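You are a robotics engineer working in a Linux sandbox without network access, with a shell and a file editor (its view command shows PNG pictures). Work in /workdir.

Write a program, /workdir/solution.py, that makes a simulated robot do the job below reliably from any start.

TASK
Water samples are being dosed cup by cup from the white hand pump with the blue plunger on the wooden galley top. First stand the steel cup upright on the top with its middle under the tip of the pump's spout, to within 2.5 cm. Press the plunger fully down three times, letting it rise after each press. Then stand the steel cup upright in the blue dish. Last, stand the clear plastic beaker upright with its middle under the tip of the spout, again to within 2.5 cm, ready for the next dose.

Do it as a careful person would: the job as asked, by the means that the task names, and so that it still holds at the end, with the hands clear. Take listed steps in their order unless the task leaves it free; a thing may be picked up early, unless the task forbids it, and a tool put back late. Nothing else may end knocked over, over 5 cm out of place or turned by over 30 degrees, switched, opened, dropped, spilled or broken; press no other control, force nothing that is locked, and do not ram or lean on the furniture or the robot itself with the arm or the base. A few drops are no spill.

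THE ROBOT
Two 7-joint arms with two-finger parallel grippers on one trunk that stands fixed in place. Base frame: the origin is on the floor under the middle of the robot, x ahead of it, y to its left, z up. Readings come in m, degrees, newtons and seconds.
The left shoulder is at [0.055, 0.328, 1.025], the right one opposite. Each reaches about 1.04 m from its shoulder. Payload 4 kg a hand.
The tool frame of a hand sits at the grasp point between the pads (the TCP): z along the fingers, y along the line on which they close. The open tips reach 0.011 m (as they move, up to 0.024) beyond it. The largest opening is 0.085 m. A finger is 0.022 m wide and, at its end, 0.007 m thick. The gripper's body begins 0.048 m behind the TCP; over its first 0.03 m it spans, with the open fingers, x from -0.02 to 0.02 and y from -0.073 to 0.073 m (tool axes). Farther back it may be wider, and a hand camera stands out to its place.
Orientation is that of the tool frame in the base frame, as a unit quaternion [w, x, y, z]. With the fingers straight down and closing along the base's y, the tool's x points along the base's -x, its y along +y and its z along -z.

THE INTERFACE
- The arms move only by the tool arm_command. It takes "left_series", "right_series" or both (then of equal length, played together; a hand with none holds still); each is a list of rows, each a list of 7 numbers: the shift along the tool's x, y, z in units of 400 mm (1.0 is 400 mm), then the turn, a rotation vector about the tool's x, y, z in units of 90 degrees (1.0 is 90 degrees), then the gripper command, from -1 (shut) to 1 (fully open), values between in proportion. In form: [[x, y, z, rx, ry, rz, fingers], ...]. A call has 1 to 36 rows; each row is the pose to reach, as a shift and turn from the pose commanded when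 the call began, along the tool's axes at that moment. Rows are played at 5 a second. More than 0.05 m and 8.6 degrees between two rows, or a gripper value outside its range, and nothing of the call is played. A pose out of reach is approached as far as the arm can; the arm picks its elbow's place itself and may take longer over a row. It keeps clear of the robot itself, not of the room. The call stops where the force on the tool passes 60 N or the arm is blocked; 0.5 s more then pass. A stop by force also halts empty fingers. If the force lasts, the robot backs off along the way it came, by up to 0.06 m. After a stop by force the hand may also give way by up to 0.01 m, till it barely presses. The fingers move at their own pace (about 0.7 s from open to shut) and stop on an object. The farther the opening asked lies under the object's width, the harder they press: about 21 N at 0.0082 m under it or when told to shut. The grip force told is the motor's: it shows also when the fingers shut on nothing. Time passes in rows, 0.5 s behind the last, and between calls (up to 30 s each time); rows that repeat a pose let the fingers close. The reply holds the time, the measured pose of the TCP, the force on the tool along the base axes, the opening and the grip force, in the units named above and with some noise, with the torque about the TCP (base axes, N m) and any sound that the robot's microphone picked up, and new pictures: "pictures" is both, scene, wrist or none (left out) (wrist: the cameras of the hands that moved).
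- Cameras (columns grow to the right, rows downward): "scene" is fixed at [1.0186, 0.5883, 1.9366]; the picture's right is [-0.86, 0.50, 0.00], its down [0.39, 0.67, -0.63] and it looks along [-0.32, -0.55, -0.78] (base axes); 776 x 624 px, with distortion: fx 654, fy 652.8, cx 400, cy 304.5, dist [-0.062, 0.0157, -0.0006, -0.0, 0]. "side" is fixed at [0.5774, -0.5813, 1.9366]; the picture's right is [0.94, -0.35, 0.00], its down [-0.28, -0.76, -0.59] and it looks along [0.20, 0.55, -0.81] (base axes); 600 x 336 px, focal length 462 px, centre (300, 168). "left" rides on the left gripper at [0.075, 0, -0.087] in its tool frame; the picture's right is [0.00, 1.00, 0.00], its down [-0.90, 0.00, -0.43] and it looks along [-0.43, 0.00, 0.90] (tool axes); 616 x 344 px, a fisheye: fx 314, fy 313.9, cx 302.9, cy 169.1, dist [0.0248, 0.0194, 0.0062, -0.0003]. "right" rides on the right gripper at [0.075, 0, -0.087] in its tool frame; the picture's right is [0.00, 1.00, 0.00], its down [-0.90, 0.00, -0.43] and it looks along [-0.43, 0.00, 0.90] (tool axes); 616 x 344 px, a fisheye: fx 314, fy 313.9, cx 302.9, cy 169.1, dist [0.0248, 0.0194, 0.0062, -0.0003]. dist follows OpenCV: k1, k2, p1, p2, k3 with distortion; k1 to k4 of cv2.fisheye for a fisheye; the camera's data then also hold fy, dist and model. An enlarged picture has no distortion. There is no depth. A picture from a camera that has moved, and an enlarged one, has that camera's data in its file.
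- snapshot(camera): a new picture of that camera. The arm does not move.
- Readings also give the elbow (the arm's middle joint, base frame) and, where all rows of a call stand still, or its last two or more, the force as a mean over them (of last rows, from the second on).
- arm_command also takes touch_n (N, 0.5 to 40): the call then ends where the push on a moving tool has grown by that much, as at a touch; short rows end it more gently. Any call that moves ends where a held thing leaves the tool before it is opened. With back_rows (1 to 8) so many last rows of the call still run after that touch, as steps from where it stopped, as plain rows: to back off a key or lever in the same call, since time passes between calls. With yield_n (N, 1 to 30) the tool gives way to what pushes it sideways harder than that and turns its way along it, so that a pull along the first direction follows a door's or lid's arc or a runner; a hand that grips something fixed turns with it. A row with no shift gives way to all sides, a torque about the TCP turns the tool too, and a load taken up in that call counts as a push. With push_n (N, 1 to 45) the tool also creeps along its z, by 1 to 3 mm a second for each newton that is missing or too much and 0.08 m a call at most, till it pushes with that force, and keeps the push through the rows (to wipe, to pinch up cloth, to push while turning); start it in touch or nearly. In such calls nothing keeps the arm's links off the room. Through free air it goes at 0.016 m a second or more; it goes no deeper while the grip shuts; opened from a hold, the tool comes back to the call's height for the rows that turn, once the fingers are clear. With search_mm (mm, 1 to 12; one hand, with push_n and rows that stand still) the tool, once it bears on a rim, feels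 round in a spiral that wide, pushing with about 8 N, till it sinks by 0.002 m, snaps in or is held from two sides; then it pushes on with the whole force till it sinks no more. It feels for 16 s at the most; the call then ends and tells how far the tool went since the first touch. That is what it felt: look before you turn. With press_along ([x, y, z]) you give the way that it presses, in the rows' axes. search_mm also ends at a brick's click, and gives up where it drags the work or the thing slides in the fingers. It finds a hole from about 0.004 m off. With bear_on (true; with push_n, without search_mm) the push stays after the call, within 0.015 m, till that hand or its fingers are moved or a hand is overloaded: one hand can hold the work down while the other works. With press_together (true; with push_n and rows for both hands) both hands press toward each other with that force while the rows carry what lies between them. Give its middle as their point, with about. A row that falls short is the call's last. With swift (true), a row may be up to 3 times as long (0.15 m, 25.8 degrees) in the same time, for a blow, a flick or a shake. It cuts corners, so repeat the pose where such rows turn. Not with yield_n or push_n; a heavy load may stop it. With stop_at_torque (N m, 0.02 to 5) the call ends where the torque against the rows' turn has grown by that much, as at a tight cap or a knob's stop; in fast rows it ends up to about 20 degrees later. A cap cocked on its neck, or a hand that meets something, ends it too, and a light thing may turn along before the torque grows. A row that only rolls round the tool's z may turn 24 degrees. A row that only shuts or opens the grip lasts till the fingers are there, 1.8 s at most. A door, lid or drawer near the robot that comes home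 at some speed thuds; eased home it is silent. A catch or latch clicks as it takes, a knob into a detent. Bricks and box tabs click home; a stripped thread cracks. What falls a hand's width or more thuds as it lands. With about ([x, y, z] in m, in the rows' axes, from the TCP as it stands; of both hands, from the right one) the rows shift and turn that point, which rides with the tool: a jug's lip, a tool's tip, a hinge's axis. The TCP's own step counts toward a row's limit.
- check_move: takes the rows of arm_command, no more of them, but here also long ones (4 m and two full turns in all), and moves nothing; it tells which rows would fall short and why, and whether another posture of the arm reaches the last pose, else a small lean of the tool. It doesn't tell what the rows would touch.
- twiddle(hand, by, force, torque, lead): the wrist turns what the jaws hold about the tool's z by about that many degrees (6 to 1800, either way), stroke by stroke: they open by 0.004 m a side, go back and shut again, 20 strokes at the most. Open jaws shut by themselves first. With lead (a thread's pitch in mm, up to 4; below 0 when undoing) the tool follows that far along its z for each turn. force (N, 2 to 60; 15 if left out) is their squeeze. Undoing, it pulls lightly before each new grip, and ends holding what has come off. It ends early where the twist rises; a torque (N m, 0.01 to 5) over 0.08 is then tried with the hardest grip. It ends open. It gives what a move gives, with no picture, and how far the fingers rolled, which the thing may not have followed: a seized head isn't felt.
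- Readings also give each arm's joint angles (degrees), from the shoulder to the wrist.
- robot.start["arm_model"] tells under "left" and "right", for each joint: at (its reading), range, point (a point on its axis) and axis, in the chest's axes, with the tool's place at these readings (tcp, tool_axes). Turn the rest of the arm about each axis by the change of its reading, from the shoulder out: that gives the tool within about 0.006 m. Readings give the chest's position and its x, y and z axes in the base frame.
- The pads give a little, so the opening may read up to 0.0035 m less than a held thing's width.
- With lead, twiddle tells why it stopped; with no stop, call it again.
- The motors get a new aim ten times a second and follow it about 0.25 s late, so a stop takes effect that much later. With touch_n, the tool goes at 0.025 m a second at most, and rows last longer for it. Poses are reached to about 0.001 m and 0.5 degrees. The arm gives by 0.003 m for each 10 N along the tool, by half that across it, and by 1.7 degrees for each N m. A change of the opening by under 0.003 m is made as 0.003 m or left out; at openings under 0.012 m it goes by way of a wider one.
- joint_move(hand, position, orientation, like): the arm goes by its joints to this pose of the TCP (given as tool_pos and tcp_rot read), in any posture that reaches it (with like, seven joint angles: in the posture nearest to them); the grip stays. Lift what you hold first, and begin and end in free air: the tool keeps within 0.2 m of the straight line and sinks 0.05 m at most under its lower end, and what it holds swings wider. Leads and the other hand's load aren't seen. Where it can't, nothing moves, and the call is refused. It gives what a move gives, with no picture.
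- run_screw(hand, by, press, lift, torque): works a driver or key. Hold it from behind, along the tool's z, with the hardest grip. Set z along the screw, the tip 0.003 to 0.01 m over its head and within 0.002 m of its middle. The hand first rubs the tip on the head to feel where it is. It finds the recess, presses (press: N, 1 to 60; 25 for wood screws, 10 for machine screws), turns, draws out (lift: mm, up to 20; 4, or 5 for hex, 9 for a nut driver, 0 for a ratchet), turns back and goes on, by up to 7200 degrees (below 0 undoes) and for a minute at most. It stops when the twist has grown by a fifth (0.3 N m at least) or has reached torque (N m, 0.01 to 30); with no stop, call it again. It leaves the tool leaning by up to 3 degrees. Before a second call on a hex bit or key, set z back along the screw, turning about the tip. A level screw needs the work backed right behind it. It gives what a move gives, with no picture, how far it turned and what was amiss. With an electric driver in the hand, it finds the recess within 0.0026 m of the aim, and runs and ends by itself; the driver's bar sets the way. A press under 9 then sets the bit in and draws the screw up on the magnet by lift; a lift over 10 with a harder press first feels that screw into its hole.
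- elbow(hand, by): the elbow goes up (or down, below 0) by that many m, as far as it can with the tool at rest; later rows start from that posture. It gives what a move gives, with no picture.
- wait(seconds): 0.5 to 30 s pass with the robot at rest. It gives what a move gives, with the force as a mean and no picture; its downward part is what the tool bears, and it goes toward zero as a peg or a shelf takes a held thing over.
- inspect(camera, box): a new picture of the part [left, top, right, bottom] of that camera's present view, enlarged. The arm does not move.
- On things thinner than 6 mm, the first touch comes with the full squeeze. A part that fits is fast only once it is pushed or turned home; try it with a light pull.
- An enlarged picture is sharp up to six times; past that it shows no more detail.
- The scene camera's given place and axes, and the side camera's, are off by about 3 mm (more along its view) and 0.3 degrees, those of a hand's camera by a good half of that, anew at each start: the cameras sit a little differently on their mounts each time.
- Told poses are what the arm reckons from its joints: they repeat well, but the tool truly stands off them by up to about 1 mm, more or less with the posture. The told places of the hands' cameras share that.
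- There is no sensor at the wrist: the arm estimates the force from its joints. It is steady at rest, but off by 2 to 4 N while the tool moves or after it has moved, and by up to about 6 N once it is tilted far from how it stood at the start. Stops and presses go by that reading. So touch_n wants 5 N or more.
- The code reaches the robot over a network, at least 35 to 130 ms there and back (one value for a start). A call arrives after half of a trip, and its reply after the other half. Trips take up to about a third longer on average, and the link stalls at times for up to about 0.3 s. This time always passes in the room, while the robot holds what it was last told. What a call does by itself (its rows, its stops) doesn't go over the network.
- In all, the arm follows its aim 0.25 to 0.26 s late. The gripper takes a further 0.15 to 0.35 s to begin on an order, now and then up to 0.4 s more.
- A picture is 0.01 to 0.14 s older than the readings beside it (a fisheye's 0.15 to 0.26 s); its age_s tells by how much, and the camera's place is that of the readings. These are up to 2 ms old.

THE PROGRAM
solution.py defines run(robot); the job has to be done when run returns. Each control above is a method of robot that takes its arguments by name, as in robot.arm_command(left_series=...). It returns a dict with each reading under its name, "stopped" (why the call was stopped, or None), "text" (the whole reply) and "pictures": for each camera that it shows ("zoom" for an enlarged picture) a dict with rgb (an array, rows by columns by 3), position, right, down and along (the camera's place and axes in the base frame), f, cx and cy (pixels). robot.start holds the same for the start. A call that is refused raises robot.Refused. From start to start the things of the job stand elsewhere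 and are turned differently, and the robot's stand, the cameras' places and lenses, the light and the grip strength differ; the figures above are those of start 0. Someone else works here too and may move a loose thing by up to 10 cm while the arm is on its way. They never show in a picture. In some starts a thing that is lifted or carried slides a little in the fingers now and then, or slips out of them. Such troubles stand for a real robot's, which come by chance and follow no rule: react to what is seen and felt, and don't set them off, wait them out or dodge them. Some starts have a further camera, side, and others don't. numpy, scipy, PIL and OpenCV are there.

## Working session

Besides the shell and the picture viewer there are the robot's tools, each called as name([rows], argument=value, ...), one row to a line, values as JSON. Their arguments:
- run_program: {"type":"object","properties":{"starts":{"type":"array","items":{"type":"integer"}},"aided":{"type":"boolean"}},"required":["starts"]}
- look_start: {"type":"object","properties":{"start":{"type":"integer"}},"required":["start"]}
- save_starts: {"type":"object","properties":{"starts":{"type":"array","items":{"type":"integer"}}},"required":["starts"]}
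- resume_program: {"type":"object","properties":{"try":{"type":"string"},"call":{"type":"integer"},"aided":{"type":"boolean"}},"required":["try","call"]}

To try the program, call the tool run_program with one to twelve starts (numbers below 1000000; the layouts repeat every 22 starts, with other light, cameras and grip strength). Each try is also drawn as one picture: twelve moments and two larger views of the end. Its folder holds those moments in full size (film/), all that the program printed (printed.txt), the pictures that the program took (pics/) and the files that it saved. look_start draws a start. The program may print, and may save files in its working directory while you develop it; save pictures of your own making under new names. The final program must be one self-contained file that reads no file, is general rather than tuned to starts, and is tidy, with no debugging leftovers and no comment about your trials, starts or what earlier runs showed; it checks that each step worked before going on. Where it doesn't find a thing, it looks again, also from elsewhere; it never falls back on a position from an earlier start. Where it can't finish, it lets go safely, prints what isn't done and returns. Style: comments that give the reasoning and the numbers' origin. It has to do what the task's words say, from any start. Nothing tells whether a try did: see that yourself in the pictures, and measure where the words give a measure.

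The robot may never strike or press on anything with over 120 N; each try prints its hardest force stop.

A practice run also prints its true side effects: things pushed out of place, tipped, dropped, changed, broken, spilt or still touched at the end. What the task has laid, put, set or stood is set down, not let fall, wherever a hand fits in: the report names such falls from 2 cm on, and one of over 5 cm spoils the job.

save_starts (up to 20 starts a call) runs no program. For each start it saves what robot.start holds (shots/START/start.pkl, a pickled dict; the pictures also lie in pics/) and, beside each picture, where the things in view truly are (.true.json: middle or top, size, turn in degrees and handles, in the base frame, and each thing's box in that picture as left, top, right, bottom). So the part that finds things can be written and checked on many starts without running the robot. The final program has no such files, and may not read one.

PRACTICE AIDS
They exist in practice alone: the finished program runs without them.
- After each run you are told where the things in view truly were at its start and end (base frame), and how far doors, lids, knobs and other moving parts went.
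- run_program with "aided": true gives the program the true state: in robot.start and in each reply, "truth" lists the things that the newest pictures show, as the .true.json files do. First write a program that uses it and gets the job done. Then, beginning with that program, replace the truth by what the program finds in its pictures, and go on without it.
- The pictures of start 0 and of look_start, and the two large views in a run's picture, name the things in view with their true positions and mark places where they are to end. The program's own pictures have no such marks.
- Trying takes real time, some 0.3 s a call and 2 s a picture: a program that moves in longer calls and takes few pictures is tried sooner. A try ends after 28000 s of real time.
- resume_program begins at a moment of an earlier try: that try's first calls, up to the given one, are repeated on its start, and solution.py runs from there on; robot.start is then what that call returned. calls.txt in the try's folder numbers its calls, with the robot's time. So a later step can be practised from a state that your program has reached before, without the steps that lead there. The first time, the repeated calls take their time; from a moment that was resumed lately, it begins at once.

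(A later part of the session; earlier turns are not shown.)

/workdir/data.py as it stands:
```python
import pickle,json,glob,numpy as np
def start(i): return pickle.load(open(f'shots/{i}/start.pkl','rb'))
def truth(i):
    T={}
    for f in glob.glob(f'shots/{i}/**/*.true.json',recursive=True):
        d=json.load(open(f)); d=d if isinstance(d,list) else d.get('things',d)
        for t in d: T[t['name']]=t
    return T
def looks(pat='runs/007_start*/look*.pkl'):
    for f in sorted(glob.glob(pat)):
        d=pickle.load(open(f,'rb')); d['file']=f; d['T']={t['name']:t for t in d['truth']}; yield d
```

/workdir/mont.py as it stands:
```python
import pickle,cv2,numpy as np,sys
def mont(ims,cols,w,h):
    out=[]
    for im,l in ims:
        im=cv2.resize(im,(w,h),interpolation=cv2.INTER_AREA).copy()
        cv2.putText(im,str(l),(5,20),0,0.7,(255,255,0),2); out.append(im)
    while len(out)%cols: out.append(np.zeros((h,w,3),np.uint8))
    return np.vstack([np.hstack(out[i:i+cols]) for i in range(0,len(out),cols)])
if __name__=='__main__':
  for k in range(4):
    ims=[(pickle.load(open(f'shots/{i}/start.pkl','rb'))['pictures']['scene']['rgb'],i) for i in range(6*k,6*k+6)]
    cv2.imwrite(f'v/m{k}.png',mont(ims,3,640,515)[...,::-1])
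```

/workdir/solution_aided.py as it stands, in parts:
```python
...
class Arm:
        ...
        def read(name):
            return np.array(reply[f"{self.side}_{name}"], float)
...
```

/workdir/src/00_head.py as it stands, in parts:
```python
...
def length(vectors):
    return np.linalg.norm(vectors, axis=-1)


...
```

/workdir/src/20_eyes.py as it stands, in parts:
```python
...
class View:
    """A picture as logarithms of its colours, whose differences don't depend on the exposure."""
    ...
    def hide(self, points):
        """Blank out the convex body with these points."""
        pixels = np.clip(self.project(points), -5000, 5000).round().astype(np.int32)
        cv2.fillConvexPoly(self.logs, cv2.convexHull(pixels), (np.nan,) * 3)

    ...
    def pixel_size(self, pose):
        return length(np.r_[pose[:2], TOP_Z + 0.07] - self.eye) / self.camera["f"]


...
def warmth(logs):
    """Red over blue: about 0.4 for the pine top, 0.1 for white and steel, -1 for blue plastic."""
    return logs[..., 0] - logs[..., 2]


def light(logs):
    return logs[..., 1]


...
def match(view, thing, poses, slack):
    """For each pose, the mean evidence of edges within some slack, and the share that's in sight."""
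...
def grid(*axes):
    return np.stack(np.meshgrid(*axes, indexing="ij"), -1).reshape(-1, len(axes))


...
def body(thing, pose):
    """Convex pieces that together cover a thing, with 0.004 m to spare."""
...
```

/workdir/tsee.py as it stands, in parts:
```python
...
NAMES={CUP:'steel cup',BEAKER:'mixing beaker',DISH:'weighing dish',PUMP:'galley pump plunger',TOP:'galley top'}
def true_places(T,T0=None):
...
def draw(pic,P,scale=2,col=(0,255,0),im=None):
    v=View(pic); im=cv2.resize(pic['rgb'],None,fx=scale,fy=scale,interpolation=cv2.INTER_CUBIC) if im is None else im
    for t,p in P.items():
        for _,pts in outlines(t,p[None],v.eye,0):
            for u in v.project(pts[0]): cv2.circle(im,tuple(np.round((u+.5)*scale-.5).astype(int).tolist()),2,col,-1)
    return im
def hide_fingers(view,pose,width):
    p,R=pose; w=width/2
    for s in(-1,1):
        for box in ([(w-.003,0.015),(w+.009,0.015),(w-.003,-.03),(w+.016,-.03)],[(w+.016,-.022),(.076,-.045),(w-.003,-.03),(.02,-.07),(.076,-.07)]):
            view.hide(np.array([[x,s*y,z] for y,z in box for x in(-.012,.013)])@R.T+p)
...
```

View /workdir/v/a.png

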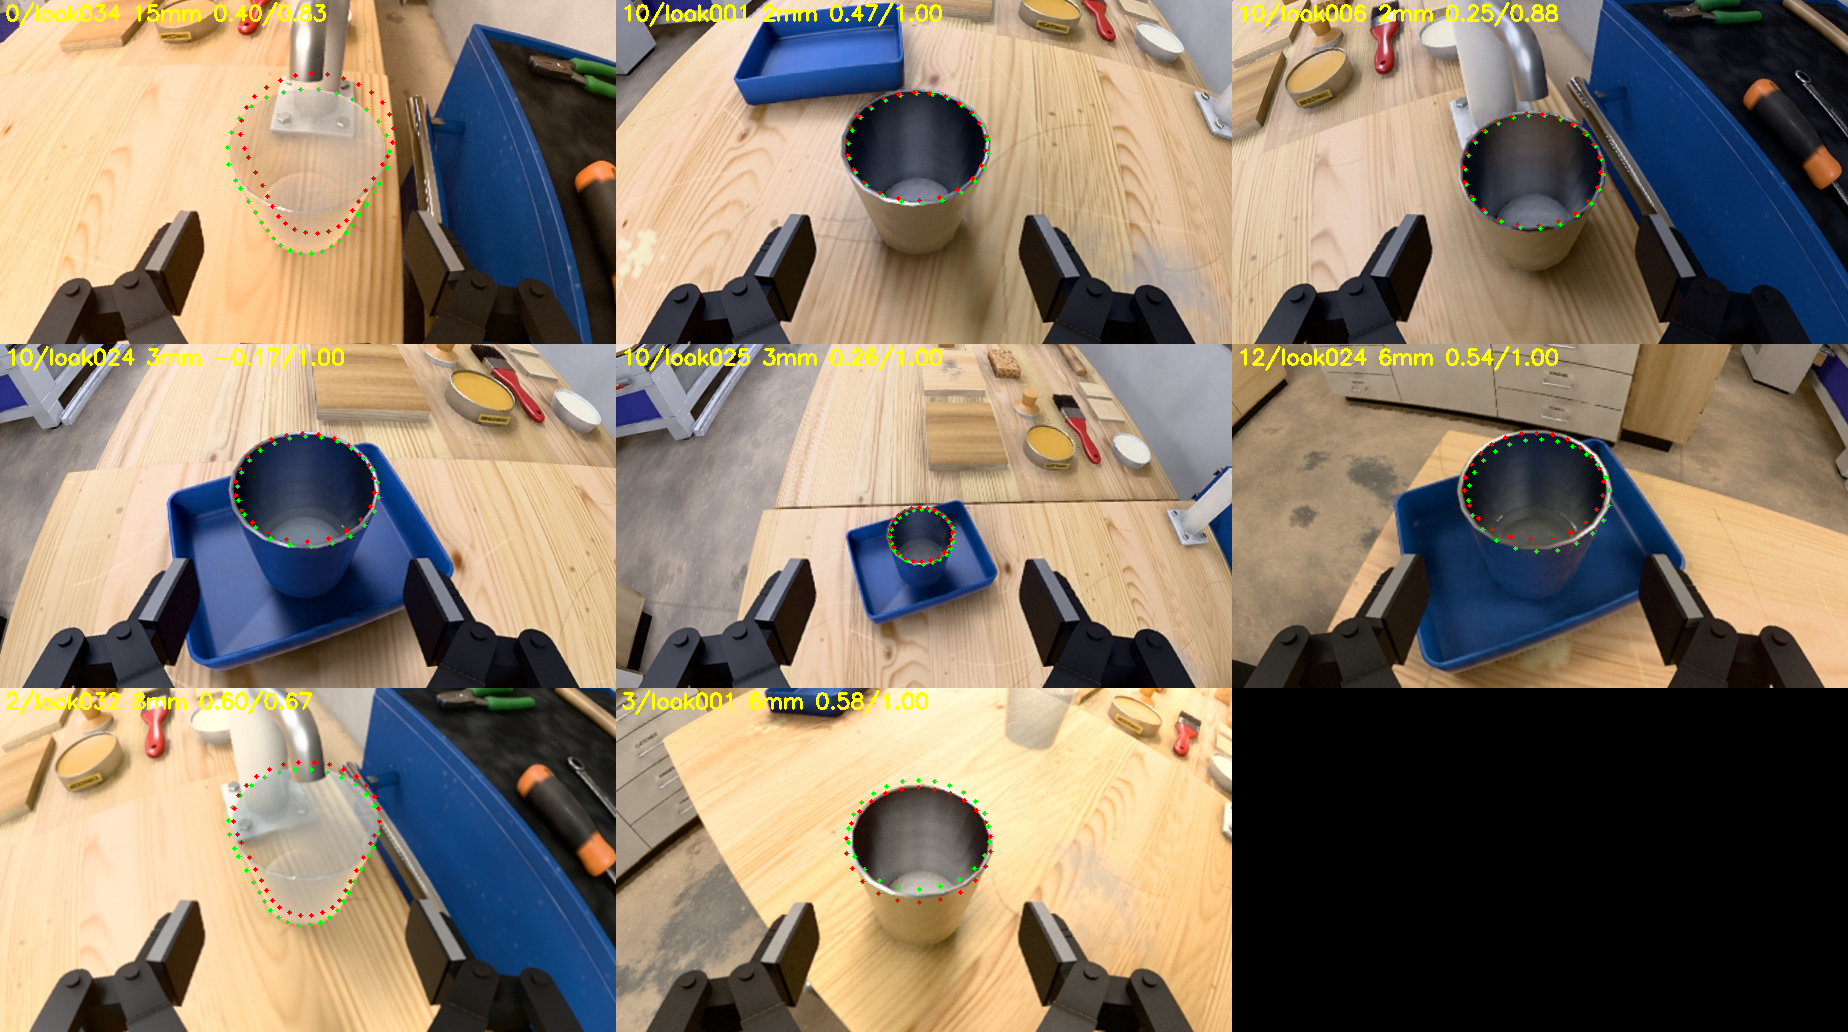

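```bash
cd /workdir && cat > t12.py <<'EOF'
exec(open('tsee.py').read())
import warnings; warnings.simplefilter('ignore')
D=[]
for d in looks():
    i=int(d['file'].split('start')[1].split('/')[0]); P=true_places(d['T'],truth(i))
    if d['held'] or d['width']<.083 or d['stance'][2]<.98 or BEAKER not in P or d['T'][NAMES[BEAKER]]['tilt']>3: continue
    v=View(d['pics'][d['side']]); hide_fingers(v,d['pose'],d['width'])
    for t in (PUMP,CUP,DISH):
        if t in P:
            for b in body(t,P[t]): v.hide(b)
    if match(v,BEAKER,P[BEAKER][None],.003)[1,0]>.6: D.append((v,P[BEAKER],d['file'][14:-4]))
print(len(D))
G=grid(np.arange(-.03,.0301,.0015),np.arange(-.03,.0301,.0015),[0.]); near=length(G)<.0065; far=length(G)>.011
def ev(fn,extra=0):
    global veil_edge
    def f(inside,outside):
        step=inside-outside; on=(warmth(outside)>.1)&(light(outside)>np.log(110))
        return np.where(on,fn(step[...,0],step[...,1],step[...,2]),step[...,0]/.15)
    veil_edge=f; r=[]
    for v,p,n in D:
        s,seen=match(v,BEAKER,p+G,max(.002,1.6*v.pixel_size(p))); r.append((s[near].max(),s[near].max()-s[far].max()))
    r=np.array(r); return 'true',np.percentile(r[:,0],[0,5,50]),'margin',np.percentile(r[:,1],[0,2,5,10,50]),D[r[:,1].argmin()][2]
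for a,s in((.6,.05),(.6,.03),(.7,.05),(.7,.03),(.8,.05),(.8,.08),(1,.08)): print(a,s,*ev(lambda r,g,b:(a*b-r)/s))
print('rg',*ev(lambda r,g,b:(.5*g+.3*b-r)/.04))
print('rg2',*ev(lambda r,g,b:(.8*g-r)/.03))
print('max',*ev(lambda r,g,b:np.maximum((.5*b-r)/.04,(b-r)/.08)))
EOF
python3 t12.py
```

```text
81
0.6 0.05 true [0.459 0.615 0.899] margin [-0.015  0.08   0.102  0.183  0.366] 12/look000
0.6 0.03 true [0.471 0.627 0.932] margin [0.    0.03  0.083 0.134 0.319] 12/look000
0.7 0.05 true [0.454 0.624 0.899] margin [-0.022  0.077  0.122  0.175  0.376] 12/look000
0.7 0.03 true [0.454 0.672 0.932] margin [-0.02   0.022  0.1    0.164  0.314] 0/look034
0.8 0.05 true [0.442 0.625 0.893] margin [-0.022  0.055  0.116  0.209  0.368] 12/look000
0.8 0.08 true [0.412 0.491 0.792] margin [-0.012  0.077  0.113  0.203  0.382] 12/look000
1 0.08 true [0.354 0.474 0.778] margin [-0.079  0.007  0.077  0.183  0.37 ] 12/look000
rg true [0.392 0.628 0.889] margin [-0.025  0.035  0.127  0.183  0.378] 12/look000
rg2 true [0.306 0.559 0.861] margin [-0.045 -0.029  0.07   0.161  0.369] 0/look035
max true [0.605 0.694 0.948] margin [0.    0.108 0.136 0.175 0.319] 12/look000
```

```bash
cd /workdir && cat >> t12.py <<'EOF'
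print('max2',*ev(lambda r,g,b:np.maximum((.5*b-r)/.05,(b-r)/.12)))
print('max3',*ev(lambda r,g,b:np.maximum((.5*b-r)/.05,(b-r-.01)/.1)))
from mont import mont; from PIL import Image
ims=[]
for v,p,n in D:
    if n in('12/look000','0/look034','0/look035'): ims.append((draw(v.camera,{BEAKER:p},1),n)); ims.append((np.nan_to_num(np.clip((.7*v.logs[...,2:]-v.logs[...,:1]+2.05)*600,0,255)).repeat(3,2).astype(np.uint8),n))
Image.fromarray(mont(ims,2,770,430)).save('v/a.png')
EOF
python3 t12.py | tail -2
```

```text
max2 true [0.567 0.68  0.903] margin [-0.008  0.105  0.164  0.186  0.342] 12/look000
max3 true [0.564 0.689 0.904] margin [-0.008  0.105  0.17   0.191  0.347] 12/look000
```

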